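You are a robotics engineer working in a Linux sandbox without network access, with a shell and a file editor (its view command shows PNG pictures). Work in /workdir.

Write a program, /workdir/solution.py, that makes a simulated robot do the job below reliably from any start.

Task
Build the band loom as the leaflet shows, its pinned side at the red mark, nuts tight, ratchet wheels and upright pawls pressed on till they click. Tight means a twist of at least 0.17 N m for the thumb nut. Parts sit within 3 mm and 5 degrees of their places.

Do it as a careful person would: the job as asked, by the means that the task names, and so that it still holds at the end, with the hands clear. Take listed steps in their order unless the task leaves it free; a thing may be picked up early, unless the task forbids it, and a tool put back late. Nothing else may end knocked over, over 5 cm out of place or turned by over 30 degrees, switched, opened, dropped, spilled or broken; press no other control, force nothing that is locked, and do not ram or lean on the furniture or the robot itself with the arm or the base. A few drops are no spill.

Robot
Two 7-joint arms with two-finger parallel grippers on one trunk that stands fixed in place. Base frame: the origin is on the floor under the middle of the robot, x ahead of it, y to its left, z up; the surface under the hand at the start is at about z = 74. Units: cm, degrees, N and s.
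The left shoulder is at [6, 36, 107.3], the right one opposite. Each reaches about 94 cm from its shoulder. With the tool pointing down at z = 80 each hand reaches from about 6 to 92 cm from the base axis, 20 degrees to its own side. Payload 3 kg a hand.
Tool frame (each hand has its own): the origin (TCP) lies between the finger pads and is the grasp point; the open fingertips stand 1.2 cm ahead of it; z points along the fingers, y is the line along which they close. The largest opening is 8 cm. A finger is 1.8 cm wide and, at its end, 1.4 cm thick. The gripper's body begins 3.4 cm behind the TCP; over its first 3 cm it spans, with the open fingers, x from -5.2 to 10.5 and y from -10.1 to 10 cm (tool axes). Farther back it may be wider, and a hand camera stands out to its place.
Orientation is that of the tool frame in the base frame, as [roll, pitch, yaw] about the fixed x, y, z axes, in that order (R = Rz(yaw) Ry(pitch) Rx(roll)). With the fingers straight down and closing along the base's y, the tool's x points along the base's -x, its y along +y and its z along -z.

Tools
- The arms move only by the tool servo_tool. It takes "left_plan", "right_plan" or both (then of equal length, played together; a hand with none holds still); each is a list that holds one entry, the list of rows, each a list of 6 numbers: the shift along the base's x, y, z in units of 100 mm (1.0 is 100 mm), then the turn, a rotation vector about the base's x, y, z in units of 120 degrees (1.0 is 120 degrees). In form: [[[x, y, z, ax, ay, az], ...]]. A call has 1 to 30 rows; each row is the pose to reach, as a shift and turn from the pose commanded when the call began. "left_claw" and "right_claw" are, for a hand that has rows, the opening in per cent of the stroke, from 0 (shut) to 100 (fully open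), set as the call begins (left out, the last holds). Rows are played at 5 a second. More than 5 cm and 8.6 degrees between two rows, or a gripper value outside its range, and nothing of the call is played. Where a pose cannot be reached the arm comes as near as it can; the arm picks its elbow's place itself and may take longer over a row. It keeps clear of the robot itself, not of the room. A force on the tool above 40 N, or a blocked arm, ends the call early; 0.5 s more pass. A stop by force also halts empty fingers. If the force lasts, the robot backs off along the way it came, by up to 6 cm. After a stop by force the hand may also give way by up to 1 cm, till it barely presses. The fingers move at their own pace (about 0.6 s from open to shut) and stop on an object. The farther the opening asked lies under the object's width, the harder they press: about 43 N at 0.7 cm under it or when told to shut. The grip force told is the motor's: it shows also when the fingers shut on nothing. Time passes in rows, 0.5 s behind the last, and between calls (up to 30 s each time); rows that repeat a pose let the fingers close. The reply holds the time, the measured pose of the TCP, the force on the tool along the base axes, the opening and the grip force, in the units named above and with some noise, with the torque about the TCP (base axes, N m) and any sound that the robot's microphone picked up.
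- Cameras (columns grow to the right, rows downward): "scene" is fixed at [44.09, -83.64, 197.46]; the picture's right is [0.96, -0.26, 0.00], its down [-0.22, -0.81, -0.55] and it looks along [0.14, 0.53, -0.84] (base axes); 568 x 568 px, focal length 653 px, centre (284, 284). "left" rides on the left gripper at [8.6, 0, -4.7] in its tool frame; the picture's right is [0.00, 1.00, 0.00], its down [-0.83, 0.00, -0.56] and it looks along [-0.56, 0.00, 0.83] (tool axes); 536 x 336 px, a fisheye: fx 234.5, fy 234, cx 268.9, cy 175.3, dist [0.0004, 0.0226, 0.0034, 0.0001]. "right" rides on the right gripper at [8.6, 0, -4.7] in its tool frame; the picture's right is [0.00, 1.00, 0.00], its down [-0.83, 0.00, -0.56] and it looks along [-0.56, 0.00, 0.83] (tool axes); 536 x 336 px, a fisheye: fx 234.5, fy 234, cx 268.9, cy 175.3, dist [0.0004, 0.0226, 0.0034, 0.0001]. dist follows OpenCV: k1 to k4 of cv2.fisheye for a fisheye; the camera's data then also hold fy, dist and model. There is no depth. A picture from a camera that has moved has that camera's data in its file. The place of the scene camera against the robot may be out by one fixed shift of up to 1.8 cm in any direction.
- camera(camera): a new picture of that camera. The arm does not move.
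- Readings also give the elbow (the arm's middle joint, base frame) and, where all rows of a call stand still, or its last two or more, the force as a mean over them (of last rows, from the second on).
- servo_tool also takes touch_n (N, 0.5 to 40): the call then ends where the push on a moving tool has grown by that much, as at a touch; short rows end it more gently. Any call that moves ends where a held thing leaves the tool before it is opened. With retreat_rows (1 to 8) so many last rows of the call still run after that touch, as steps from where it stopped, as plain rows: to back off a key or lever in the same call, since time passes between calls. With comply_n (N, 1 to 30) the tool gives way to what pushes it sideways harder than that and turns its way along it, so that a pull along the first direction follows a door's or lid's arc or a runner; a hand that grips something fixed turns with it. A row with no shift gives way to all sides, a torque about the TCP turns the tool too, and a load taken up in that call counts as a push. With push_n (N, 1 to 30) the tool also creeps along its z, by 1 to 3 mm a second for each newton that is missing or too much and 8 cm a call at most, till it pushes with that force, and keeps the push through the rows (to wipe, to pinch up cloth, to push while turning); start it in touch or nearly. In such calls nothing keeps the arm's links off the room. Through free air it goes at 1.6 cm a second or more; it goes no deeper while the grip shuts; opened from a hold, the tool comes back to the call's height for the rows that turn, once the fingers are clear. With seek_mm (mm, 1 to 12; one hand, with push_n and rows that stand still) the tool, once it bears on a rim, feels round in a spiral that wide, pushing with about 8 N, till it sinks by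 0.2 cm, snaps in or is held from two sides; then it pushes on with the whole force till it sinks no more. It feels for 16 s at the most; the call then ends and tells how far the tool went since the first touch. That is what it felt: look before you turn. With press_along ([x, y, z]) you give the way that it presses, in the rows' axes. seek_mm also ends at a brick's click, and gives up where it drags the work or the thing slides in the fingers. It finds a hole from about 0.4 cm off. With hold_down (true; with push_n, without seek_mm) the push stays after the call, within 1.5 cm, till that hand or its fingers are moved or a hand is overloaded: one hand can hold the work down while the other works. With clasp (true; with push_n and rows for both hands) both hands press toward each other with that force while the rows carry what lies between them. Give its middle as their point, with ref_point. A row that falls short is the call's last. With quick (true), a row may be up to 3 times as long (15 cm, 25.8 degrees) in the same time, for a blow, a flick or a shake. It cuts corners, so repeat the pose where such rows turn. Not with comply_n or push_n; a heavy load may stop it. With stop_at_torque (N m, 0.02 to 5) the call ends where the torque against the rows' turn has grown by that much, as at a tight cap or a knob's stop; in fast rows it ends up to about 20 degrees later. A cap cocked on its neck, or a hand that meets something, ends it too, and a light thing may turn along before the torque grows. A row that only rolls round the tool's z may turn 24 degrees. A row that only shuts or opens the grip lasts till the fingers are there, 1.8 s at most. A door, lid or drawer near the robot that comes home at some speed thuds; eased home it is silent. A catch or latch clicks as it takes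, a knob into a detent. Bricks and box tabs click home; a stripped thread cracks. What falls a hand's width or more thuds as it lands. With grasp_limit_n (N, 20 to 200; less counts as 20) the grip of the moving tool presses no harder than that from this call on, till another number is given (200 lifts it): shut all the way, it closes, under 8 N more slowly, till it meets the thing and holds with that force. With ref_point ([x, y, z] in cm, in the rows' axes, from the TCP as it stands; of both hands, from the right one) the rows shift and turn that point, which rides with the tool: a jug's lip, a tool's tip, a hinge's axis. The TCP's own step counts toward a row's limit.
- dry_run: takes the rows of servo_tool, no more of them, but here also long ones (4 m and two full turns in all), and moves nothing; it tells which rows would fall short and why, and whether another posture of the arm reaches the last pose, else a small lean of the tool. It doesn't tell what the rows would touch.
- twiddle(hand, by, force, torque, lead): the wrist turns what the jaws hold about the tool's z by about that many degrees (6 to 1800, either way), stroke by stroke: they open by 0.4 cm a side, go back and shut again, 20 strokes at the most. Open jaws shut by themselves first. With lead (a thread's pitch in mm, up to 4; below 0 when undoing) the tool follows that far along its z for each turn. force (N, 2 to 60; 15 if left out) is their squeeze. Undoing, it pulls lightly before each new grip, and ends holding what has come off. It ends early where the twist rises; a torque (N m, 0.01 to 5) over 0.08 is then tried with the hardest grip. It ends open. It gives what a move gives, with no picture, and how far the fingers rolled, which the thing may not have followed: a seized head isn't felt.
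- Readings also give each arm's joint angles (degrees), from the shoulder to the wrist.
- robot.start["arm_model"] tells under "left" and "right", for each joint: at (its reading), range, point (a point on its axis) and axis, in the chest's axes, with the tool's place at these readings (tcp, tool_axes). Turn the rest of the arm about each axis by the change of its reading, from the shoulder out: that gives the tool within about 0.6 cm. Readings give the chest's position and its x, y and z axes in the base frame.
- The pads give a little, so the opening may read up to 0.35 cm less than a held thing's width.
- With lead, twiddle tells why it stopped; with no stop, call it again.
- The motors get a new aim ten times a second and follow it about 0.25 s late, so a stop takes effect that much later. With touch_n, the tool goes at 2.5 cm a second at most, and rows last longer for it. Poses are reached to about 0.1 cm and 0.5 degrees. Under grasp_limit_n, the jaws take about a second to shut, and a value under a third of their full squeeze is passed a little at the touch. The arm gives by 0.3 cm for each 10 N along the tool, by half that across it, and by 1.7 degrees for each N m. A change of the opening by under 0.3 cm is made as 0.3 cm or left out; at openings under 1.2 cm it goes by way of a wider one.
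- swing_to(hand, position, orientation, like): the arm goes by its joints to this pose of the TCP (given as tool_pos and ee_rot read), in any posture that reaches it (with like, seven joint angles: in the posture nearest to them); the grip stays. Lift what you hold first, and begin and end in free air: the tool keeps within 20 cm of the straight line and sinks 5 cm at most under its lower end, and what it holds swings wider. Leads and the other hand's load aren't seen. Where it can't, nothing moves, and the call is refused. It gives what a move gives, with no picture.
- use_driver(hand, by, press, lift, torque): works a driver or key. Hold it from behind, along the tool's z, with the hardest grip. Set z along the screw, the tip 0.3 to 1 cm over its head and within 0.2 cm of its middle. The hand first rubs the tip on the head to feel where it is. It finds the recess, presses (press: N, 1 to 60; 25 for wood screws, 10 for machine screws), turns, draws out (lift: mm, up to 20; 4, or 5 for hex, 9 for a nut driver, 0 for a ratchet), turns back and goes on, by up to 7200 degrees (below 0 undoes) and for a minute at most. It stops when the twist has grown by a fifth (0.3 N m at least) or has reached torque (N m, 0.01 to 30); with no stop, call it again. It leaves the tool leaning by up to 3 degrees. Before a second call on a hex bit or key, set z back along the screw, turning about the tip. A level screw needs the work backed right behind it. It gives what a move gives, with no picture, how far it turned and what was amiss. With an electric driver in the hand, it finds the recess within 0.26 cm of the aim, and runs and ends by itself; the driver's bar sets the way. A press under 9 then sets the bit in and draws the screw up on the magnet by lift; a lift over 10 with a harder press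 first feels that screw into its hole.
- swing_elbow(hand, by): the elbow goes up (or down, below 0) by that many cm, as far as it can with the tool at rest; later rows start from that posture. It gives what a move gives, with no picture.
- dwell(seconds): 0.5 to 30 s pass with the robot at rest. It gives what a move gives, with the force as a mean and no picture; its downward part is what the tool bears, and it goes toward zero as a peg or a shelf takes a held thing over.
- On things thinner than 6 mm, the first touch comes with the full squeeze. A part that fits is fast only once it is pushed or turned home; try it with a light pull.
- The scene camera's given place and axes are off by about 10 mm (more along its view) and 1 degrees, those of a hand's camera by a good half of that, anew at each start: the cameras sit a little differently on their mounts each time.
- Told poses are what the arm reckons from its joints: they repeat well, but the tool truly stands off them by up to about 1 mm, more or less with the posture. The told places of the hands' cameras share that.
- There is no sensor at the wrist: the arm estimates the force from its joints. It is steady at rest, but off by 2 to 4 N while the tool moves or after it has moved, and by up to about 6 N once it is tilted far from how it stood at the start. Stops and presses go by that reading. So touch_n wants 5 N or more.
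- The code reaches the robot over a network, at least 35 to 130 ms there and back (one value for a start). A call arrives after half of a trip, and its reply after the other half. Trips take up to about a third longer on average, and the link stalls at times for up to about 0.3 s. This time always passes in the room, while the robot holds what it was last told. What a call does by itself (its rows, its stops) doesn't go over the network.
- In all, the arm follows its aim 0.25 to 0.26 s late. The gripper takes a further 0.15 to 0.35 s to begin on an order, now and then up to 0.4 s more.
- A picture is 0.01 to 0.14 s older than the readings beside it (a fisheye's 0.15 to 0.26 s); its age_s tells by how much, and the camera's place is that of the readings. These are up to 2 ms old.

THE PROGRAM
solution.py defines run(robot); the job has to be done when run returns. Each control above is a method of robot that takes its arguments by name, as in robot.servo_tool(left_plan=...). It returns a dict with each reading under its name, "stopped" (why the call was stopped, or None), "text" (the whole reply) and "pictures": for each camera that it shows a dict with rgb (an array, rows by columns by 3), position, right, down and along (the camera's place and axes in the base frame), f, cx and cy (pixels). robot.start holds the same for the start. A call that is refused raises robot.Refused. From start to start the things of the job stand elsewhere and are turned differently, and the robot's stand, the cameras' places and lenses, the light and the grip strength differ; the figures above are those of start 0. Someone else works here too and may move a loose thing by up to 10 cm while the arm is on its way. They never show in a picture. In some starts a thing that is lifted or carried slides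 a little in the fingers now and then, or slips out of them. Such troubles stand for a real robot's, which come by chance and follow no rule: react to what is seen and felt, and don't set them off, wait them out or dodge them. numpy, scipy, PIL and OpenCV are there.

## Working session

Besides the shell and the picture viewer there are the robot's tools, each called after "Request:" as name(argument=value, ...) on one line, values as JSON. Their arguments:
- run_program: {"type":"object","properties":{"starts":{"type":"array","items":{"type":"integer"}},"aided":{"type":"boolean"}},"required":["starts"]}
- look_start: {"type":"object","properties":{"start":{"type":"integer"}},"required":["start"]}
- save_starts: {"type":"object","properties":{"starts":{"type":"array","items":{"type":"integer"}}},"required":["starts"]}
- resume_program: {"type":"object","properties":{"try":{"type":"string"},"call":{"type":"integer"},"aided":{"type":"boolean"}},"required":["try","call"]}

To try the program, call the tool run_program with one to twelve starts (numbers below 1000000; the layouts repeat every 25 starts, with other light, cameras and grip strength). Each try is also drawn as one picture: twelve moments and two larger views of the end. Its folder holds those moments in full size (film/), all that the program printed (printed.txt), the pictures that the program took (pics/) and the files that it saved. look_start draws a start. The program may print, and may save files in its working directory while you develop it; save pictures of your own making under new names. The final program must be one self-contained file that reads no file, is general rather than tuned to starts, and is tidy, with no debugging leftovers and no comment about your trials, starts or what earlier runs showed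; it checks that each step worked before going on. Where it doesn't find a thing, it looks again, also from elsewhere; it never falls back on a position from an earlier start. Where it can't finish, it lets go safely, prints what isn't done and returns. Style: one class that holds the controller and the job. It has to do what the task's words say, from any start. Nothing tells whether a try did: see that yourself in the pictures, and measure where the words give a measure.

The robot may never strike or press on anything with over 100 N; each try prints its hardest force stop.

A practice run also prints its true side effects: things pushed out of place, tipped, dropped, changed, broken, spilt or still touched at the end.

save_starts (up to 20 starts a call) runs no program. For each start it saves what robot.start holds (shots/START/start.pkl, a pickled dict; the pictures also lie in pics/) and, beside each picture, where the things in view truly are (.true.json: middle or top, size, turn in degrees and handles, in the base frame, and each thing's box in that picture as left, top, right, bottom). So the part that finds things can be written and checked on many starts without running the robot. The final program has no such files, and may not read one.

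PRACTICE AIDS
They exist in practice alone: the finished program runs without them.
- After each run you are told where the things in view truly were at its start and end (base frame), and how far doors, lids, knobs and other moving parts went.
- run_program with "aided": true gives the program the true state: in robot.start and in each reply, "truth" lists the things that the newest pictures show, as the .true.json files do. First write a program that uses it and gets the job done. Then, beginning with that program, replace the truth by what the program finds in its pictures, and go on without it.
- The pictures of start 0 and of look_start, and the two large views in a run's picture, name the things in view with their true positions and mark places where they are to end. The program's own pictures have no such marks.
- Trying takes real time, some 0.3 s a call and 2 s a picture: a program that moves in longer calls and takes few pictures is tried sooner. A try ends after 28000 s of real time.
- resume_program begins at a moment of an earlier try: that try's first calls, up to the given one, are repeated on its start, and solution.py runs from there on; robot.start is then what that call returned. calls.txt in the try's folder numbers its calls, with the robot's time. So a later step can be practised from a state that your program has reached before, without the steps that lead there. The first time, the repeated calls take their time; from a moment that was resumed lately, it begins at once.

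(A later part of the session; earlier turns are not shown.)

Request:
run_program(starts=[37,38,40,34,48,26,35,39,27,29,33,61])

```text
start 37: the program ran to its end; ended at 2330 s after 1147 calls; force stops 0; side effects: wr loom pawl1 on the floor; picture: runs/032_start37/film.png
truly, at the start (base frame, cm): loom base middle [71.8, -15.6, 80.5], turned -87.0 degrees; pinned side panel middle [70.0, 6.6, 79.3], turned 6.0 degrees; plain side panel middle [69.4, 13.1, 79.3], turned -174.0 degrees; end board middle [72.6, 30.6, 76.9], turned -76.0 degrees; end board middle [73.8, 26.0, 76.9], turned -76.0 degrees; rigid heddle middle [75.0, 21.2, 82.2], turned -76.0 degrees; warp beam middle [68.4, -37.5, 76.9], turned -90.0 degrees; guide roller middle [69.0, -49.5, 76.9], turned -90.0 degrees; top rail middle [55.7, -14.9, 74.6], turned -93.0 degrees; cloth beam middle [68.4, -43.5, 76.9], turned -90.0 degrees; guide roller middle [69.0, -54.5, 76.9], turned -90.0 degrees; top rail middle [60.9, -17.0, 74.6], turned -91.0 degrees; ratchet wheel middle [90.8, -50.1, 75.1], turned -121.0 degrees; pawl middle [62.5, 23.4, 74.6], turned 72.0 degrees; ratchet wheel middle [80.7, -39.7, 75.1], turned 111.0 degrees; pawl middle [62.8, 32.0, 74.6], turned -90.0 degrees
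truly, at the end (base frame, cm): loom base middle [60.3, -16.0, 80.5], turned -90.0 degrees; pinned side panel middle [55.1, -16.0, 79.5], turned -91.0 degrees; plain side panel middle [65.1, -16.0, 79.5], turned 89.0 degrees; end board middle [60.2, -28.2, 78.5], turned 90.0 degrees; end board middle [60.5, -3.8, 78.5], turned 89.0 degrees; rigid heddle middle [60.3, -16.0, 83.8], turned -90.0 degrees; warp beam middle [59.7, -6.2, 83.7], turned -91.0 degrees; guide roller middle [60.4, -20.7, 83.9], turned -91.0 degrees; top rail middle [65.1, -16.1, 85.1], turned -91.0 degrees; cloth beam middle [59.7, -25.8, 83.7], turned -91.0 degrees; guide roller middle [60.5, -11.2, 83.9], turned 90.0 degrees; top rail middle [55.5, -16.0, 85.1], turned -91.0 degrees; ratchet wheel middle [53.5, -25.8, 83.7], turned -91.0 degrees; pawl middle [54.3, -9.2, 81.9], turned -91.0 degrees; ratchet wheel middle [53.6, -6.1, 83.7], turned -91.0 degrees; pawl middle [45.0, 11.5, 0.6], turned 136.0 degrees
#309 Mishap: the rail slipped from the fingers.
#917 Mishap: the pawl has slid in the fingers.
#966 Mishap: the pawl slipped from the fingers.
#1014 Mishap: the pawl has slid in the fingers.
#1055 Mishap: the pawl has slid in the fingers.
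#1123 Mishap: the pawl cannot be found.
#1146 Mishap: the pawl is out of reach.
#1147 Not done: press on pawl.

start 38: the program ran to its end; ended at 1534 s after 787 calls; force stops 0; side effects: wr loom wheel0 is still touched; picture: runs/032_start38/film.png
truly, at the start (base frame, cm): loom base middle [80.3, -9.4, 80.5], turned -95.0 degrees; pinned side panel middle [70.0, 12.0, 79.3], turned 0.0 degrees; plain side panel middle [70.0, 18.5, 79.3], turned 180.0 degrees; end board middle [79.2, 34.2, 76.9], turned -88.0 degrees; end board middle [79.4, 29.5, 76.9], turned -88.0 degrees; rigid heddle middle [79.6, 24.5, 82.2], turned -88.0 degrees; warp beam middle [70.2, -32.1, 76.9], turned -105.0 degrees; guide roller middle [67.8, -43.9, 76.9], turned -105.0 degrees; top rail middle [56.8, -12.1, 74.6], turned -91.0 degrees; cloth beam middle [68.7, -37.9, 76.9], turned -105.0 degrees; guide roller middle [66.5, -48.7, 76.9], turned -105.0 degrees; top rail middle [66.7, -8.5, 74.6], turned 94.0 degrees; ratchet wheel middle [87.2, -33.9, 75.1], turned 146.0 degrees; pawl middle [61.3, 26.1, 74.6], turned -152.0 degrees; ratchet wheel middle [88.9, -44.9, 75.1], turned 77.0 degrees; pawl middle [69.1, 37.7, 74.6], turned -179.0 degrees
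truly, at the end (base frame, cm): loom base middle [59.4, -9.1, 80.5], turned -91.0 degrees; pinned side panel middle [54.1, -9.0, 79.5], turned -91.0 degrees; plain side panel middle [64.1, -9.1, 79.5], turned 89.0 degrees; end board middle [59.3, -21.3, 78.5], turned -91.0 degrees; rigid heddle middle [59.4, -9.1, 83.8], turned -90.0 degrees; warp beam middle [58.8, 0.7, 83.7], turned -91.0 degrees; guide roller middle [59.4, -13.8, 83.9], turned -91.0 degrees; top rail middle [54.7, -9.1, 85.1], turned -91.0 degrees; cloth beam middle [58.6, -18.9, 83.7], turned -90.0 degrees; guide roller middle [59.5, -4.3, 83.9], turned 89.0 degrees; top rail middle [64.1, -9.1, 85.1], turned 89.0 degrees; ratchet wheel middle [47.6, -47.0, 104.0], turned 158.0 degrees; pawl middle [61.3, 26.1, 74.6], turned -152.0 degrees; ratchet wheel middle [88.9, -44.9, 75.1], turned 77.0 degrees; pawl middle [69.1, 37.7, 74.6], turned -179.0 degrees; thumb nut middle [64.3, 5.8, 86.3], turned -87.0 degrees
#53 Mishap: the rail slipped from the fingers.
#185 Mishap: the board has slid in the fingers.
#779 Mishap: it found no way there; nothing moved.
#781 Mishap: it found no way there; nothing moved.
#782 Mishap: it found no way there; nothing moved.
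#783 Mishap: it found no way there; nothing moved.
#784 Mishap: it found no way there; nothing moved.
#785 Mishap: it found no way there; nothing moved.
#786 Mishap: it found no way there; nothing moved.
#787 Mishap: it found no way there; nothing moved.
#787 Not done: press on wheel, press on wheel, press on pawl, press on pawl.

start 40: the program ran to its end; ended at 1763 s after 905 calls; force stops 0; side effects: none; picture: runs/032_start40/film.png
truly, at the start (base frame, cm): loom base middle [74.3, -9.6, 80.5], turned -82.0 degrees; pinned side panel middle [71.9, 12.6, 79.3], turned 5.0 degrees; plain side panel middle [71.3, 19.1, 79.3], turned -175.0 degrees; end board middle [65.7, 38.8, 76.9], turned -74.0 degrees; end board middle [67.0, 34.2, 76.9], turned -74.0 degrees; rigid heddle middle [68.3, 29.4, 82.2], turned -74.0 degrees; warp beam middle [69.1, -37.0, 76.9], turned -94.0 degrees; guide roller middle [69.0, -49.0, 76.9], turned -94.0 degrees; top rail middle [55.1, -9.2, 74.6], turned -90.0 degrees; cloth beam middle [68.8, -43.0, 76.9], turned -94.0 degrees; guide roller middle [68.7, -54.0, 76.9], turned -94.0 degrees; top rail middle [60.6, -9.0, 74.6], turned -87.0 degrees; ratchet wheel middle [82.2, -37.0, 75.1], turned -85.0 degrees; pawl middle [56.8, 27.1, 74.6], turned 151.0 degrees; ratchet wheel middle [94.7, -41.1, 75.1], turned -76.0 degrees; pawl middle [56.3, 38.6, 74.6], turned -154.0 degrees
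truly, at the end (base frame, cm): loom base middle [60.3, -9.2, 80.5], turned -91.0 degrees; pinned side panel middle [55.0, -9.1, 79.5], turned -91.0 degrees; plain side panel middle [65.1, -9.3, 79.5], turned 89.0 degrees; end board middle [60.1, -21.4, 78.5], turned 89.0 degrees; end board middle [60.6, 3.0, 78.5], turned 89.0 degrees; rigid heddle middle [80.9, 0.0, 74.3], turned -180.0 degrees; warp beam middle [69.1, -37.0, 76.9], turned -94.0 degrees; guide roller middle [69.0, -49.0, 76.9], turned -94.0 degrees; top rail middle [74.9, 54.0, 74.6], turned 0.0 degrees; cloth beam middle [68.8, -43.0, 76.9], turned -94.0 degrees; guide roller middle [68.7, -54.0, 76.9], turned -94.0 degrees; top rail middle [72.0, 60.0, 74.6], turned 0.0 degrees; ratchet wheel middle [82.2, -37.0, 75.1], turned -85.0 degrees; pawl middle [56.8, 27.1, 74.6], turned 151.0 degrees; ratchet wheel middle [94.7, -41.1, 75.1], turned -76.0 degrees; pawl middle [56.3, 38.6, 74.6], turned -154.0 degrees
#198 Mishap: the heddle slipped from the fingers.
#432 Mishap: no heddle could be taken.
#444 Mishap: the right hand was stopped on its way: stopped in row 9 (right hand): the arm was blocked; the command
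#596 Mishap: the right hand was stopped on its way: stopped in row 9 (right hand): the arm was blocked; the command
#776 Mishap: the right hand was stopped on its way: stopped in row 10 (right hand): the arm was blocked; the comman
#900 Mishap: the right hand was stopped on its way: stopped in row 9 (right hand): the arm was blocked; the command
#905 Not done: set in heddle, set in roller, set in roller, set in warp, set in cloth, set in rail, set in rail, se

start 34: the program ran to its end; ended at 1931 s after 906 calls; force stops 0; side effects: none; picture: runs/032_start34/film.png
truly, at the start (base frame, cm): loom base middle [77.0, 3.4, 80.5], turned -91.0 degrees; pinned side panel middle [78.4, 25.4, 79.3], turned -2.0 degrees; plain side panel middle [78.7, 31.9, 79.3], turned 178.0 degrees; end board middle [80.5, 54.8, 76.9], turned -102.0 degrees; end board middle [79.5, 50.2, 76.9], turned -102.0 degrees; rigid heddle middle [78.4, 45.3, 82.2], turned -102.0 degrees; warp beam middle [73.4, -17.5, 76.9], turned -90.0 degrees; guide roller middle [74.0, -29.5, 76.9], turned -90.0 degrees; top rail middle [60.8, 8.9, 74.6], turned -85.0 degrees; cloth beam middle [73.4, -23.5, 76.9], turned -90.0 degrees; guide roller middle [74.0, -34.5, 76.9], turned -90.0 degrees; top rail middle [66.1, 4.9, 74.6], turned -89.0 degrees; ratchet wheel middle [88.7, -20.0, 75.1], turned -149.0 degrees; pawl middle [64.1, 43.2, 74.6], turned 73.0 degrees; ratchet wheel middle [87.8, -36.8, 75.1], turned 18.0 degrees; pawl middle [65.2, 49.8, 74.6], turned -171.0 degrees
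truly, at the end (base frame, cm): loom base middle [66.2, 4.5, 80.5], turned -93.0 degrees; pinned side panel middle [60.9, 4.7, 79.5], turned -93.0 degrees; plain side panel middle [70.9, 4.2, 79.5], turned 87.0 degrees; end board middle [66.8, 16.6, 78.5], turned -93.0 degrees; end board middle [65.5, -7.7, 78.5], turned -93.0 degrees; rigid heddle middle [66.2, 4.5, 83.8], turned -93.0 degrees; warp beam middle [66.0, 14.3, 83.7], turned -93.0 degrees; guide roller middle [66.5, 9.2, 83.9], turned 87.0 degrees; top rail middle [61.5, 4.7, 85.1], turned -93.0 degrees; cloth beam middle [65.0, -5.3, 83.7], turned -94.0 degrees; guide roller middle [66.0, -0.3, 83.9], turned -93.0 degrees; top rail middle [70.9, 4.2, 85.1], turned -93.0 degrees; ratchet wheel middle [58.9, -5.0, 83.7], turned 86.0 degrees; pawl middle [60.4, 11.5, 81.9], turned -93.0 degrees; ratchet wheel middle [59.9, 14.6, 83.7], turned 87.0 degrees; pawl middle [59.7, -2.0, 81.9], turned -93.0 degrees
#219 Mishap: the right hand fell short.
#906 The loom is built.

start 48: the program ran to its end; ended at 2061 s after 954 calls; force stops 0; side effects: none; picture: runs/032_start48/film.png
truly, at the start (base frame, cm): loom base middle [79.8, 6.0, 80.5], turned -89.0 degrees; pinned side panel middle [71.2, 27.8, 79.3], turned -3.0 degrees; plain side panel middle [71.5, 34.4, 79.3], turned 177.0 degrees; end board middle [82.3, 51.8, 76.9], turned -79.0 degrees; end board middle [83.2, 47.2, 76.9], turned -79.0 degrees; rigid heddle middle [84.2, 42.3, 82.2], turned -79.0 degrees; warp beam middle [71.7, -17.3, 76.9], turned -86.0 degrees; guide roller middle [73.3, -29.2, 76.9], turned -86.0 degrees; top rail middle [59.7, 2.3, 74.6], turned -91.0 degrees; cloth beam middle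 [72.2, -23.2, 76.9], turned -86.0 degrees; guide roller middle [73.7, -34.2, 76.9], turned -86.0 degrees; top rail middle [66.7, 5.9, 74.6], turned -85.0 degrees; ratchet wheel middle [85.3, -19.9, 75.1], turned -153.0 degrees; pawl middle [66.4, 43.2, 74.6], turned -122.0 degrees; ratchet wheel middle [87.7, -32.9, 75.1], turned 16.0 degrees; pawl middle [67.5, 52.5, 74.6], turned 144.0 degrees
truly, at the end (base frame, cm): loom base middle [66.2, 3.8, 80.5], turned -91.0 degrees; pinned side panel middle [60.9, 3.9, 79.5], turned -91.0 degrees; plain side panel middle [70.9, 3.7, 79.5], turned 89.0 degrees; end board middle [66.4, 16.0, 78.5], turned -91.0 degrees; end board middle [65.9, -8.4, 78.5], turned -91.0 degrees; rigid heddle middle [66.2, 3.8, 83.8], turned -91.0 degrees; warp beam middle [65.7, 13.6, 83.7], turned -91.0 degrees; guide roller middle [66.4, 8.6, 83.9], turned 89.0 degrees; top rail middle [71.0, 3.8, 85.1], turned -91.0 degrees; cloth beam middle [65.4, -6.0, 83.7], turned -91.0 degrees; guide roller middle [66.2, -1.0, 83.9], turned -91.0 degrees; top rail middle [61.4, 3.8, 85.1], turned -91.0 degrees; ratchet wheel middle [59.6, 13.6, 83.7], turned 89.0 degrees; pawl middle [59.9, -2.9, 81.9], turned -91.0 degrees; ratchet wheel middle [59.3, -5.8, 83.7], turned 89.0 degrees; pawl middle [60.2, 10.7, 81.9], turned -91.0 degrees
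#203 Mishap: the right hand fell short.
#212 Mishap: the right hand fell short.
#954 The loom is built.

start 26: the program ran to its end; ended at 1888 s after 919 calls; force stops 0; side effects: wr loom wheel0 is still touched; picture: runs/032_start26/film.png
truly, at the start (base frame, cm): loom base middle [75.5, -0.5, 80.5], turned -88.0 degrees; pinned side panel middle [72.7, 20.2, 79.3], turned 0.0 degrees; plain side panel middle [72.8, 26.7, 79.3], turned 180.0 degrees; end board middle [74.5, 46.9, 76.9], turned -106.0 degrees; end board middle [73.2, 42.4, 76.9], turned -106.0 degrees; rigid heddle middle [71.8, 37.6, 82.2], turned -106.0 degrees; warp beam middle [66.6, -24.1, 76.9], turned -90.0 degrees; guide roller middle [67.2, -36.1, 76.9], turned -90.0 degrees; top rail middle [58.2, -1.5, 74.6], turned 87.0 degrees; cloth beam middle [66.6, -30.1, 76.9], turned -90.0 degrees; guide roller middle [67.1, -41.1, 76.9], turned -90.0 degrees; top rail middle [65.1, -2.9, 74.6], turned 89.0 degrees; ratchet wheel middle [91.9, -14.9, 75.1], turned -157.0 degrees; pawl middle [59.7, 40.0, 74.6], turned -131.0 degrees; ratchet wheel middle [93.0, -36.2, 75.1], turned 39.0 degrees; pawl middle [56.9, 49.9, 74.6], turned -157.0 degrees
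truly, at the end (base frame, cm): loom base middle [59.7, -1.3, 80.5], turned -93.0 degrees; pinned side panel middle [54.4, -1.0, 79.5], turned -93.0 degrees; plain side panel middle [64.5, -1.5, 79.5], turned 87.0 degrees; end board middle [60.3, 10.9, 78.5], turned 87.0 degrees; end board middle [59.1, -13.4, 78.5], turned 87.0 degrees; rigid heddle middle [59.8, -1.2, 83.8], turned -93.0 degrees; warp beam middle [59.6, 8.5, 83.7], turned -93.0 degrees; guide roller middle [59.6, -6.0, 83.9], turned -93.0 degrees; top rail middle [55.0, -1.1, 85.1], turned 87.0 degrees; cloth beam middle [58.7, -11.0, 83.7], turned -93.0 degrees; guide roller middle [60.0, 3.5, 83.9], turned 87.0 degrees; top rail middle [64.5, -1.6, 85.1], turned 87.0 degrees; ratchet wheel middle [48.0, -47.0, 103.9], turned 173.0 degrees; pawl middle [59.7, 40.0, 74.6], turned -131.0 degrees; ratchet wheel middle [53.5, 8.8, 83.7], turned -93.0 degrees; pawl middle [56.9, 49.9, 74.6], turned -157.0 degrees
#36 Mishap: the rail slipped from the fingers.
#793 Mishap: a nut does not come tight.
#912 Mishap: the wheel has slid in the fingers.
#919 Mishap: the right hand has no room where it is to go.
#919 Mishap: the right hand has no room where it is to go.
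#919 Mishap: the right hand has no room where it is to go.
#919 Mishap: the right hand has no room where it is to go.
#919 Mishap: the right hand has no room where it is to go.
#919 Mishap: the right hand has no room where it is to go.
#919 Mishap: the right hand has no room where it is to go.
#919 Not done: press on wheel, press on pawl, press on pawl.

start 35: the program ran to its end; ended at 2227 s after 1116 calls; force stops 0; side effects: none; picture: runs/032_start35/film.png
truly, at the start (base frame, cm): loom base middle [79.9, -10.1, 80.5], turned -83.0 degrees; pinned side panel middle [78.4, 12.1, 79.3], turned -1.0 degrees; plain side panel middle [78.5, 18.6, 79.3], turned 179.0 degrees; end board middle [74.7, 38.8, 76.9], turned -88.0 degrees; end board middle [74.9, 34.1, 76.9], turned -88.0 degrees; rigid heddle middle [75.1, 29.1, 82.2], turned -88.0 degrees; warp beam middle [74.0, -34.8, 76.9], turned -98.0 degrees; guide roller middle [72.9, -46.7, 76.9], turned -98.0 degrees; top rail middle [61.6, -5.1, 74.6], turned -87.0 degrees; cloth beam middle [73.1, -40.7, 76.9], turned -98.0 degrees; guide roller middle [72.2, -51.7, 76.9], turned -98.0 degrees; top rail middle [67.6, -11.2, 74.6], turned -88.0 degrees; ratchet wheel middle [87.2, -34.9, 75.1], turned 124.0 degrees; pawl middle [63.1, 27.0, 74.6], turned 56.0 degrees; ratchet wheel middle [89.7, -51.3, 75.1], turned -28.0 degrees; pawl middle [63.9, 37.2, 74.6], turned -15.0 degrees
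truly, at the end (base frame, cm): loom base middle [65.8, -8.2, 80.5], turned -90.0 degrees; pinned side panel middle [60.5, -8.2, 79.5], turned -90.0 degrees; plain side panel middle [70.5, -8.2, 79.5], turned 90.0 degrees; end board middle [65.7, -20.4, 78.5], turned 90.0 degrees; end board middle [65.8, 4.0, 78.5], turned 90.0 degrees; rigid heddle middle [65.8, -8.1, 83.8], turned -90.0 degrees; warp beam middle [65.2, 1.6, 83.7], turned -90.0 degrees; guide roller middle [65.8, -12.9, 83.9], turned -90.0 degrees; top rail middle [61.0, -8.1, 85.1], turned -90.0 degrees; cloth beam middle [65.1, -18.0, 83.7], turned -89.0 degrees; guide roller middle [65.9, -3.4, 83.9], turned 90.0 degrees; top rail middle [70.5, -8.2, 85.1], turned -90.0 degrees; ratchet wheel middle [59.1, 1.6, 83.7], turned -90.0 degrees; pawl middle [59.7, -1.4, 81.9], turned -90.0 degrees; ratchet wheel middle [58.9, -18.0, 83.7], turned -89.0 degrees; pawl middle [79.6, 3.0, 74.6], turned -90.0 degrees
#918 Mishap: the loom could not be held.
#954 Mishap: the loom could not be held.
#990 Mishap: the loom could not be held.
#1027 Mishap: the loom could not be held.
#1063 Mishap: the loom could not be held.
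#1099 Mishap: the loom could not be held.
#1116 Not done: press on pawl.

start 39: the program ran to its end; ended at 2270 s after 1114 calls; force stops 0; side effects: none; picture: runs/032_start39/film.png
truly, at the start (base frame, cm): loom base middle [73.0, -6.1, 80.5], turned -94.0 degrees; pinned side panel middle [77.6, 16.8, 79.3], turned -5.0 degrees; plain side panel middle [78.1, 23.3, 79.3], turned 175.0 degrees; end board middle [84.0, 40.5, 76.9], turned -91.0 degrees; end board middle [83.9, 35.8, 76.9], turned -91.0 degrees; rigid heddle middle [83.8, 30.8, 82.2], turned -91.0 degrees; warp beam middle [69.2, -30.0, 76.9], turned -83.0 degrees; guide roller middle [71.3, -41.9, 76.9], turned -83.0 degrees; top rail middle [55.4, -3.8, 74.6], turned -88.0 degrees; cloth beam middle [69.9, -36.0, 76.9], turned -83.0 degrees; guide roller middle [71.9, -46.8, 76.9], turned -83.0 degrees; top rail middle [60.8, -5.2, 74.6], turned -91.0 degrees; ratchet wheel middle [89.1, -26.5, 75.1], turned -164.0 degrees; pawl middle [57.9, 34.0, 74.6], turned 46.0 degrees; ratchet wheel middle [88.3, -36.4, 75.1], turned -173.0 degrees; pawl middle [57.5, 27.5, 74.6], turned -60.0 degrees
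truly, at the end (base frame, cm): loom base middle [63.5, -4.4, 80.5], turned -95.0 degrees; pinned side panel middle [58.2, -4.0, 79.5], turned -95.0 degrees; plain side panel middle [68.2, -4.8, 79.5], turned 85.0 degrees; end board middle [62.4, -16.6, 78.5], turned 85.0 degrees; end board middle [64.4, 7.7, 78.5], turned -95.0 degrees; rigid heddle middle [63.4, -4.4, 83.8], turned -95.0 degrees; warp beam middle [63.6, 5.4, 83.7], turned -94.0 degrees; guide roller middle [63.1, -9.2, 83.9], turned -95.0 degrees; top rail middle [58.7, -4.1, 85.1], turned -95.0 degrees; cloth beam middle [61.9, -14.1, 83.7], turned 85.0 degrees; guide roller middle [63.9, 0.3, 83.9], turned 85.0 degrees; top rail middle [68.2, -4.8, 85.1], turned -95.0 degrees; ratchet wheel middle [55.8, -13.6, 83.7], turned 85.0 degrees; pawl middle [57.9, 2.8, 81.9], turned -95.0 degrees; ratchet wheel middle [57.5, 5.9, 83.7], turned 86.0 degrees; pawl middle [56.8, -10.7, 81.9], turned -95.0 degrees
#147 Mishap: the board has slid in the fingers.
#190 Mishap: the board slipped from the fingers.
#225 Mishap: the board slipped from the fingers.
#360 Mishap: the warp has slid in the fingers.
#853 Mishap: the wheel slipped from the fingers.
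#1038 Mishap: the pawl has slid in the fingers.
#1114 The loom is built.

start 27: the program ran to its end; ended at 1900 s after 935 calls; force stops 0; side effects: none; picture: runs/032_start27/film.png
truly, at the start (base frame, cm): loom base middle [72.7, -9.1, 80.5], turned -84.0 degrees; pinned side panel middle [67.7, 12.7, 79.3], turned -4.0 degrees; plain side panel middle [68.2, 19.2, 79.3], turned 176.0 degrees; end board middle [75.7, 38.5, 76.9], turned -107.0 degrees; end board middle [74.3, 34.0, 76.9], turned -107.0 degrees; rigid heddle middle [72.9, 29.2, 82.2], turned -107.0 degrees; warp beam middle [73.0, -35.3, 76.9], turned -97.0 degrees; guide roller middle [72.1, -47.3, 76.9], turned -97.0 degrees; top rail middle [55.0, -7.9, 74.6], turned -88.0 degrees; cloth beam middle [72.2, -41.2, 76.9], turned -97.0 degrees; guide roller middle [71.5, -52.2, 76.9], turned -97.0 degrees; top rail middle [60.3, -9.5, 74.6], turned -87.0 degrees; ratchet wheel middle [88.0, -34.6, 75.1], turned 158.0 degrees; pawl middle [58.5, 26.3, 74.6], turned -98.0 degrees; ratchet wheel middle [88.8, -50.3, 75.1], turned -13.0 degrees; pawl middle [63.2, 32.1, 74.6], turned 61.0 degrees
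truly, at the end (base frame, cm): loom base middle [64.7, -8.8, 80.5], turned -95.0 degrees; pinned side panel middle [59.5, -8.4, 79.5], turned -95.0 degrees; plain side panel middle [69.5, -9.2, 79.5], turned 85.0 degrees; end board middle [65.7, 3.3, 78.5], turned 85.0 degrees; end board middle [63.6, -21.0, 78.5], turned 85.0 degrees; rigid heddle middle [64.8, -8.8, 83.8], turned -95.0 degrees; warp beam middle [64.9, 1.0, 83.7], turned -94.0 degrees; guide roller middle [64.4, -13.6, 83.9], turned -95.0 degrees; top rail middle [60.0, -8.5, 85.1], turned -95.0 degrees; cloth beam middle [63.3, -18.6, 83.7], turned -95.0 degrees; guide roller middle [65.2, -4.1, 83.9], turned 85.0 degrees; top rail middle [69.4, -9.3, 85.1], turned -95.0 degrees; ratchet wheel middle [58.8, 1.5, 83.7], turned -95.0 degrees; pawl middle [58.0, -15.1, 81.9], turned -95.0 degrees; ratchet wheel middle [57.2, -18.0, 83.7], turned 85.0 degrees; pawl middle [59.2, -1.6, 81.9], turned -95.0 degrees
#935 The loom is built.

start 29: the program ran to its end; ended at 1591 s after 813 calls; force stops 0; side effects: wr loom wheel1 is still touched; picture: runs/032_start29/film.png
truly, at the start (base frame, cm): loom base middle [72.5, -10.0, 80.5], turned -90.0 degrees; pinned side panel middle [69.1, 11.2, 79.3], turned -5.0 degrees; plain side panel middle [69.6, 17.7, 79.3], turned 175.0 degrees; end board middle [67.4, 38.7, 76.9], turned -84.0 degrees; end board middle [67.9, 34.0, 76.9], turned -84.0 degrees; rigid heddle middle [68.5, 29.1, 82.2], turned -84.0 degrees; warp beam middle [68.4, -32.5, 76.9], turned -90.0 degrees; guide roller middle [69.0, -44.5, 76.9], turned -90.0 degrees; top rail middle [56.2, -9.7, 74.6], turned -88.0 degrees; cloth beam middle [68.4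, -38.5, 76.9], turned -90.0 degrees; guide roller middle [69.0, -49.5, 76.9], turned -90.0 degrees; top rail middle [61.6, -10.0, 74.6], turned -90.0 degrees; ratchet wheel middle [87.3, -24.4, 75.1], turned -65.0 degrees; pawl middle [56.8, 25.1, 74.6], turned -88.0 degrees; ratchet wheel middle [83.9, -36.6, 75.1], turned 101.0 degrees; pawl middle [58.8, 36.2, 74.6], turned 178.0 degrees
truly, at the end (base frame, cm): loom base middle [59.2, -10.9, 80.5], turned -90.0 degrees; pinned side panel middle [53.9, -10.8, 79.5], turned -91.0 degrees; plain side panel middle [63.9, -10.9, 79.5], turned 89.0 degrees; end board middle [59.1, -23.1, 78.5], turned 90.0 degrees; end board middle [59.3, 1.3, 78.5], turned 89.0 degrees; rigid heddle middle [59.2, -10.9, 83.8], turned -90.0 degrees; warp beam middle [58.6, -1.1, 83.7], turned -91.0 degrees; guide roller middle [59.1, -15.6, 83.9], turned -91.0 degrees; top rail middle [54.5, -10.8, 85.1], turned -90.0 degrees; cloth beam middle [58.4, -20.7, 83.7], turned -90.0 degrees; guide roller middle [59.2, -6.1, 83.9], turned 90.0 degrees; top rail middle [63.9, -10.9, 85.1], turned -90.0 degrees; ratchet wheel middle [87.3, -24.4, 75.1], turned -65.0 degrees; pawl middle [56.8, 25.1, 74.6], turned -88.0 degrees; ratchet wheel middle [47.9, -47.0, 104.1], turned 71.0 degrees; pawl middle [58.8, 36.2, 74.6], turned 178.0 degrees
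#295 Mishap: the rail slipped from the fingers.
#338 Mishap: the rail has slid in the fingers.
#773 Mishap: it found no way there; nothing moved.
#775 Mishap: it found no way there; nothing moved.
#806 Mishap: the wheel has slid in the fingers.
#813 Mishap: the right hand has no room where it is to go.
#813 Mishap: the right hand has no room where it is to go.
#813 Mishap: the right hand has no room where it is to go.
#813 Mishap: the right hand has no room where it is to go.
#813 Mishap: the right hand has no room where it is to go.
#813 Not done: press on wheel, press on wheel, press on pawl, press on pawl.

start 33: the program ran to its end; ended at 1868 s after 920 calls; force stops 0; side effects: none; picture: runs/032_start33/film.png
truly, at the start (base frame, cm): loom base middle [75.5, -6.0, 80.5], turned -86.0 degrees; pinned side panel middle [71.0, 16.9, 79.3], turned 2.0 degrees; plain side panel middle [70.8, 23.4, 79.3], turned -178.0 degrees; end board middle [78.1, 42.6, 76.9], turned -113.0 degrees; end board middle [76.3, 38.3, 76.9], turned -113.0 degrees; rigid heddle middle [74.3, 33.7, 82.2], turned -113.0 degrees; warp beam middle [69.9, -29.4, 76.9], turned -84.0 degrees; guide roller middle [71.9, -41.3, 76.9], turned -84.0 degrees; top rail middle [54.8, -1.3, 74.6], turned -90.0 degrees; cloth beam middle [70.5, -35.4, 76.9], turned -84.0 degrees; guide roller middle [72.4, -46.2, 76.9], turned -84.0 degrees; top rail middle [64.6, -8.3, 74.6], turned -89.0 degrees; ratchet wheel middle [92.2, -27.7, 75.1], turned 146.0 degrees; pawl middle [61.1, 30.7, 74.6], turned 145.0 degrees; ratchet wheel middle [91.7, -36.5, 75.1], turned -24.0 degrees; pawl middle [62.0, 40.0, 74.6], turned -92.0 degrees
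truly, at the end (base frame, cm): loom base middle [62.1, -5.2, 80.5], turned -90.0 degrees; pinned side panel middle [56.9, -5.1, 79.5], turned -90.0 degrees; plain side panel middle [66.9, -5.2, 79.5], turned 90.0 degrees; end board middle [62.2, 7.0, 78.5], turned 90.0 degrees; end board middle [62.1, -17.3, 78.5], turned 90.0 degrees; rigid heddle middle [62.1, -5.2, 83.8], turned -90.0 degrees; warp beam middle [61.5, 4.7, 83.7], turned -91.0 degrees; guide roller middle [62.1, -9.9, 83.9], turned -90.0 degrees; top rail middle [57.3, -5.1, 85.1], turned -90.0 degrees; cloth beam middle [61.5, -14.9, 83.7], turned -91.0 degrees; guide roller middle [62.2, -0.4, 83.9], turned 90.0 degrees; top rail middle [66.8, -5.2, 85.1], turned -90.0 degrees; ratchet wheel middle [55.4, -14.9, 83.7], turned -91.0 degrees; pawl middle [56.1, 1.6, 81.9], turned -90.0 degrees; ratchet wheel middle [55.4, 4.7, 83.7], turned -91.0 degrees; pawl middle [56.0, -11.9, 81.9], turned -90.0 degrees
#920 The loom is built.

start 61: the program ran to its end; ended at 1800 s after 904 calls; force stops 0; side effects: none; picture: runs/032_start61/film.png
truly, at the start (base frame, cm): loom base middle [72.8, -5.9, 80.5], turned 93.0 degrees; pinned side panel middle [72.9, 17.7, 79.3], turned 1.0 degrees; plain side panel middle [72.8, 24.2, 79.3], turned -179.0 degrees; end board middle [81.1, 41.3, 76.9], turned -114.0 degrees; end board middle [79.2, 37.0, 76.9], turned -114.0 degrees; rigid heddle middle [77.1, 32.5, 82.2], turned -114.0 degrees; warp beam middle [69.2, -26.9, 76.9], turned -89.0 degrees; guide roller middle [70.0, -38.9, 76.9], turned -89.0 degrees; top rail middle [55.6, -7.8, 74.6], turned -88.0 degrees; cloth beam middle [69.3, -32.9, 76.9], turned -89.0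 degrees; guide roller middle [70.0, -43.9, 76.9], turned -89.0 degrees; top rail middle [60.4, -2.9, 74.6], turned -87.0 degrees; ratchet wheel middle [89.8, -19.7, 75.1], turned -73.0 degrees; pawl middle [62.9, 35.9, 74.6], turned -54.0 degrees; ratchet wheel middle [92.3, -37.5, 75.1], turned -48.0 degrees; pawl middle [63.2, 48.1, 74.6], turned 10.0 degrees
truly, at the end (base frame, cm): loom base middle [61.2, -4.2, 80.5], turned -92.0 degrees; pinned side panel middle [55.9, -4.0, 79.5], turned -92.0 degrees; plain side panel middle [65.9, -4.4, 79.5], turned 88.0 degrees; end board middle [61.7, 7.9, 78.5], turned 88.0 degrees; end board middle [60.7, -16.4, 78.5], turned 88.0 degrees; rigid heddle middle [61.2, -4.2, 83.8], turned -92.0 degrees; warp beam middle [61.0, 5.5, 83.7], turned -92.0 degrees; guide roller middle [61.0, -9.0, 83.9], turned -92.0 degrees; top rail middle [65.9, -4.5, 85.1], turned -92.0 degrees; cloth beam middle [60.1, -14.0, 83.7], turned -92.0 degrees; guide roller middle [61.4, 0.5, 83.9], turned 88.0 degrees; top rail middle [56.4, -4.1, 85.1], turned -92.0 degrees; ratchet wheel middle [54.9, 5.7, 83.7], turned 88.0 degrees; pawl middle [54.8, -10.8, 81.9], turned -92.0 degrees; ratchet wheel middle [54.0, -13.8, 83.7], turned 88.0 degrees; pawl middle [55.4, 2.7, 81.9], turned -92.0 degrees
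#904 The loom is built.
```

```bash
cd /workdir; ls runs/032_start37 | head -70 | tr '\n' ' '; cat fake_all.txt | cut -c1-330
```

```text
calls.txt ck_00.pkl ck_01.pkl ck_02.pkl ck_03.pkl ck_04.pkl ck_05.pkl ck_06.pkl ck_07.pkl ck_08.pkl ck_09.pkl ck_10.pkl ck_11.pkl ck_12.pkl ck_13.pkl ck_14.pkl ck_15.pkl ck_16.pkl ck_17.pkl ck_18.pkl ck_19.pkl ck_20.pkl ck_21.pkl ck_22.pkl ck_23.pkl ck_24.pkl ck_25.pkl ck_26.pkl ck_27.pkl ck_28.pkl ck_end.pkl ck_rec1014.pkl ck_rec1055.pkl ck_rec1123.pkl ck_rec309.pkl ck_rec917.pkl ck_rec966.pkl ck_site.pkl fallen_1090.pkl fallen_1090_0.jpg fallen_1090_1.jpg fallen_1090_2.jpg fallen_1123.pkl fallen_1123_0.jpg fallen_1123_1.jpg fallen_1123_2.jpg fallen_1142.pkl fallen_1142_0.jpg fallen_1142_1.jpg fallen_1142_2.jpg fallen_331.pkl fallen_331_0.jpg fallen_331_1.jpg fallen_331_2.jpg fallen_952.pkl fallen_952_0.jpg fallen_952_1.jpg fallen_952_2.jpg fallen_989.pkl fallen_989_0.jpg fallen_989_1.jpg fallen_989_2.jpg film film.png log.txt pics printed.txt solution.py 0 26s  rai:L0>(72,60) rai:L0>(75,54) nut:R0>(57,-42) slide(60,-10,-90) pin:L0 pla:L0 boa:L33>(78,-6) boa:R0 boa:L33>(78,-6) boa:R0 hed:L0 rol:R0 rol:R0 war:R0 clo:R0 rai:L0 rai:L0 nut:R0 nut:R0 nut:R0 nut:R0 whe:R18 whe:R18 paw:L0 paw:L0
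1 35s  rai:L0>(72,69) rai:L0>(75,63) nut:R0>(57,-48) slide(60,-2,-90) pin:L0 pla:L7 boa:L33>(78,-6) boa:R0 boa:L33>(78,-6) boa:R0 hed:L0 rol:R0 rol:R0 war:R20 clo:R0 rai:L0 rai:L0 nut:R0 nut:R0 nut:R0 nut:R0 whe:R30>(72,-6) whe:R0 whe:R33>(75,-3) whe:R0 paw:L0 paw:L15>(75,3) paw:L0
2 41s  rai:L0>(72,60) rai:L0>(75,54) nut:R0>(60,-54) nut:R0>(66,-60) slide(60,-13,-90) slide(60,-8,-90) pin:L0 pla:L0 boa:L33>(78,-6) boa:R0 boa:L33>(78,-6) boa:R0 hed:L0 rol:R0 rol:R0 war:R0 clo:R0 rai:L0 rai:L0 nut:R0 nut:R0 nut:R0 nut:R0 whe:R18 whe:R26>(72,-9) whe:R0 paw:L0 paw:L0
3 135s  rai:L0>(78,54) rai:L0>(81,48) slide(65,-15,-90) pin:L7 pla:L7 boa:L33>(63,9) boa:R0 boa:L33>(63,9) boa:L0 hed:L0 rol:R0 rol:R0 war:R0 clo:R0 rai:L0 rai:L0 nut:R0 nut:R0 nut:R0 nut:R0 whe:R26>(81,-15) whe:R0 whe:R26>(63,6) whe:L0 paw:L0 paw:L0
4 26s  rai:L0>(72,60) rai:L0>(75,54) slide(60,-11,-90) pin:L0 pla:L0 boa:L33>(78,-6) boa:R0 boa:L35>(78,-6) boa:R0 hed:L0 rol:R0 rol:R0 war:R0 clo:R0 rai:L0 rai:L0 nut:R0 nut:R0 nut:R0 nut:R0 whe:R0 whe:R18 paw:L0 paw:L27>(78,3) paw:L10 FAIL RuntimeError('the left hand has no room where it is to go')
5 22s  rai:L0>(72,66) rai:L0>(75,60) nut:R0>(57,-48) slide(60,-7,-90) pin:L0 pla:L0 boa:L33>(78,-6) boa:R0 boa:L33>(78,-6) boa:R0 hed:L0 rol:R0 rol:R0 war:R0 clo:R0 rai:L0 rai:L0 nut:R0 nut:R0 nut:R0 nut:R0 whe:R0 whe:R10 paw:L0 paw:L0
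6 27s  rai:L0>(72,54) rai:L0>(75,48) nut:R0>(57,-66) slide(60,-15,-90) pin:L0 pla:L0 boa:L33>(78,-6) boa:R0 boa:L33>(78,-6) boa:R0 hed:L0 rol:R0 rol:R0 war:R0 clo:R0 rai:L0 rai:L0 nut:R0 nut:R0 nut:R0 nut:R0 whe:R0 whe:R0>(72,-3) whe:L0 paw:L0 paw:R0>(72,-3) paw:L0
7 24s  rai:L0>(72,60) rai:L0>(75,54) nut:R0>(81,-45) slide(60,-11,-90) pin:L0 pla:L7 boa:L33>(78,-6) boa:R0 boa:L33>(78,-6) boa:R0 hed:L0 rol:R0 rol:R0 war:R0 clo:R0 rai:L0 rai:L0 nut:R0 nut:R0 nut:R0 nut:R0 whe:R0 whe:R30>(72,-9) whe:R0 paw:L0 paw:L0
8 28s  rai:L0>(72,66) rai:L0>(75,60) nut:R0>(57,-45) slide(60,-5,-90) pin:L0 pla:L7 boa:L33>(78,-6) boa:R0 boa:L33>(78,-6) boa:R0 hed:L0 rol:R0 rol:R0 war:R0 clo:R0 rai:L0 rai:L0 nut:R0 nut:R0 nut:R0 nut:R0 whe:R26>(75,-3) whe:R0 whe:R30>(75,-3) whe:R0 paw:L0 paw:L0
9 104s  rai:L0>(78,69) rai:R0>(78,-48) nut:R0>(63,-57) slide(65,5,-90) pin:L0 pla:L0 boa:L33>(63,30) boa:L0 boa:L35>(81,15) boa:L0 hed:L0 rol:R48=PASS>(81,12) rol:L0 rol:R0 war:R10 clo:R0 rai:L0 rai:R0 nut:L10>(78,15) nut:L0 nut:R0 nut:R0 nut:R0 whe:R18 whe:R18 paw:L0 paw:L0
10 39s  rai:L0>(78,60) rai:L0>(81,54) nut:R0>(69,-60) slide(65,-9,-90) pin:L0 pla:L14 boa:L33>(60,18) boa:R0 boa:L33>(60,15) boa:L0 hed:L0 rol:R0 rol:R0 war:R0 clo:R0 rai:L0 rai:L0 nut:R0 nut:R0 nut:R0 nut:R0 whe:R10 whe:R25>(63,18) whe:L0 paw:L0 paw:L0
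11 28s  rai:L0>(72,66) rai:L0>(75,60) slide(70,-4,-177) slide(60,-4,-90) pin:L0 pla:L0 boa:L33>(78,-6) boa:R0 boa:L40>(78,-6) boa:R0 hed:L0 rol:R0 rol:R0 war:R0 clo:R0 rai:L0 rai:L0 nut:R0 nut:R0 nut:R0 nut:R0 whe:R26>(75,-3) whe:R0 whe:R26>(75,-3) whe:R0 paw:L0 paw:L0
12 30s  rai:L0>(57,33) rai:L0>(72,54) rai:L0>(75,48) nut:R0>(81,-48) slide(60,-16,-90) pin:L0 pla:L7 boa:L33>(78,-6) boa:R0 boa:L33>(78,-6) boa:R0 hed:L0 rol:R0 rol:R0 war:R0 clo:R0 rai:L0 rai:L0 nut:R0 nut:R0 nut:R0 nut:R0 whe:R0 whe:R30>(72,-6) whe:L0 paw:L0 paw:L0
13 28s  rai:L0>(72,60) rai:L0>(75,54) slide(60,-9,-90) pin:L0 pla:L0 boa:L33>(78,-6) boa:R0 boa:L33>(78,-6) boa:R0 hed:L0 rol:R0 rol:R0 war:R0 clo:R0 rai:L0 rai:L0 nut:R0 nut:R0 nut:R0 nut:R0 whe:R10 whe:R18 paw:L0 paw:L15>(75,-3) paw:R0
14 35s  rai:L0>(72,66) rai:L0>(75,60) slide(60,-3,-90) pin:L0 pla:L0 boa:L33>(78,-6) boa:R0 boa:L33>(78,-6) boa:R0 hed:L0 rol:R0 rol:R0 war:R0 clo:R0 rai:L0 rai:L0 nut:R0 nut:R0 nut:R0 nut:R0 whe:R18 whe:R18 paw:L0 paw:L0
15 31s  rai:L0>(72,60) rai:L0>(75,54) slide(60,-10,-90) pin:L0 pla:L14 boa:L33>(78,-6) boa:R0 boa:L33>(78,-6) boa:R0 hed:L0 rol:R0 rol:R0 war:R0 clo:R0 rai:L0 rai:L0 nut:R0 nut:R0 nut:R0 nut:R0 whe:R0 whe:R36>(75,-6) whe:R0 paw:L0 paw:L15>(75,-3) paw:R0
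16 26s  rai:L0>(72,66) rai:L0>(75,60) slide(60,-5,-90) pin:L0 pla:L0 boa:L33>(78,-6) boa:R0 boa:L33>(78,-6) boa:R0 hed:L0 rol:R0 rol:R0 war:R0 clo:R0 rai:L0 rai:L0 nut:R0 nut:R0 nut:R0 nut:R0 whe:R0 whe:R10 paw:L0 paw:L0
17 43s  rai:L0>(72,60) rai:L0>(75,54) nut:R0>(66,-54) slide(60,-10,-90) pin:L0 pla:L0 boa:L33>(78,-6) boa:R0 boa:L33>(78,-6) boa:R0 hed:L0 rol:R0 rol:R0 war:R23>(78,-9) war:R0 clo:R0 rai:L0 rai:L0 nut:R0 nut:R0 nut:R0 nut:R0 whe:R10 whe:R18 paw:L0 paw:L0
18 35s  rai:L0>(72,69) rai:L0>(75,63) nut:R0>(81,-27) slide(60,4,-90) pin:L0 pla:L0 boa:L33>(78,6) boa:L0 boa:L33>(78,6) boa:L0 hed:L8 rol:R0 rol:R0 war:R0 clo:R0 rai:L0 rai:L0 nut:L0 nut:R0 nut:R0 nut:R0 whe:R0 whe:R18 paw:L0 paw:L0
19 25s  rai:L0>(72,60) rai:L0>(75,54) slide(60,-10,-90) pin:L0 pla:L0 boa:L33>(78,-6) boa:R0 boa:L33>(78,-6) boa:R0 hed:L0 rol:R0 rol:R0 war:R0 clo:R0 rai:L0 rai:L0 nut:R0 nut:R0 nut:R0 nut:R0 whe:R0 whe:R26>(72,-9) whe:R0 paw:L0 paw:L0
20 31s  rai:L0>(72,69) rai:L0>(75,63) nut:R0>(81,-18) slide(60,4,-90) pin:L0 pla:L0 boa:L33>(78,6) boa:L0 boa:L33>(78,6) boa:L0 hed:L0 rol:R0 rol:R0 war:R0 clo:R0 rai:L0 rai:L0 nut:L0 nut:R0 nut:R0 nut:R0 whe:R18 whe:R30>(75,0) whe:R0 paw:L0 paw:L0>(78,3) paw:L0
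21 30s  rai:L0>(72,66) rai:L0>(75,60) nut:R0>(57,-57) slide(60,-5,-90) pin:L0 pla:L0 boa:L33>(78,-6) boa:R0 boa:L35>(78,-6) boa:R0 hed:L0 rol:R0 rol:R0 war:R0 clo:R0 rai:L0 rai:L0 nut:R0 nut:R0 nut:R0 nut:R0 whe:R10 whe:R18 paw:L0 paw:L0
22 24s  rai:L0>(72,54) rai:L0>(75,48) slide(60,-15,-90) pin:L0 pla:L0 boa:L33>(78,-6) boa:R0 boa:L33>(78,-6) boa:R0 hed:L0 rol:R0 rol:R0 war:R0 clo:R0 rai:L0 rai:L0 nut:R0 nut:R0 nut:R0 nut:R0 whe:R0 whe:R10>(72,-3) whe:L0 paw:L0 paw:L0
23 120s  rai:L0>(78,69) rai:L0>(78,60) slide(65,4,-90) pin:L0 pla:L0 boa:L33>(81,18) boa:L0 boa:L33>(81,15) boa:L0 hed:L0 rol:R48=PASS>(81,12) rol:L0 rol:R0 war:R14=PASS>(81,9) war:L10 clo:R0 rai:L0 rai:L0 nut:L10>(78,15) nut:L0 nut:R0 nut:R0 nut:R0 whe:R10 whe:R18 paw:L0 paw:L0>(81,12) paw:L0
24 29s  rai:L0>(72,54) rai:L0>(75,48) nut:R0>(57,-60) nut:R0>(81,-57) slide(60,-14,-90) pin:L0 pla:L7 boa:L33>(78,-6) boa:R0 boa:L33>(78,-6) boa:R0 hed:L0 rol:R0 rol:R0 war:R0 clo:R0 rai:L0 rai:L0 nut:R0 nut:R0 nut:R0 nut:R0 whe:R10 whe:R18 paw:R0 paw:L0
```

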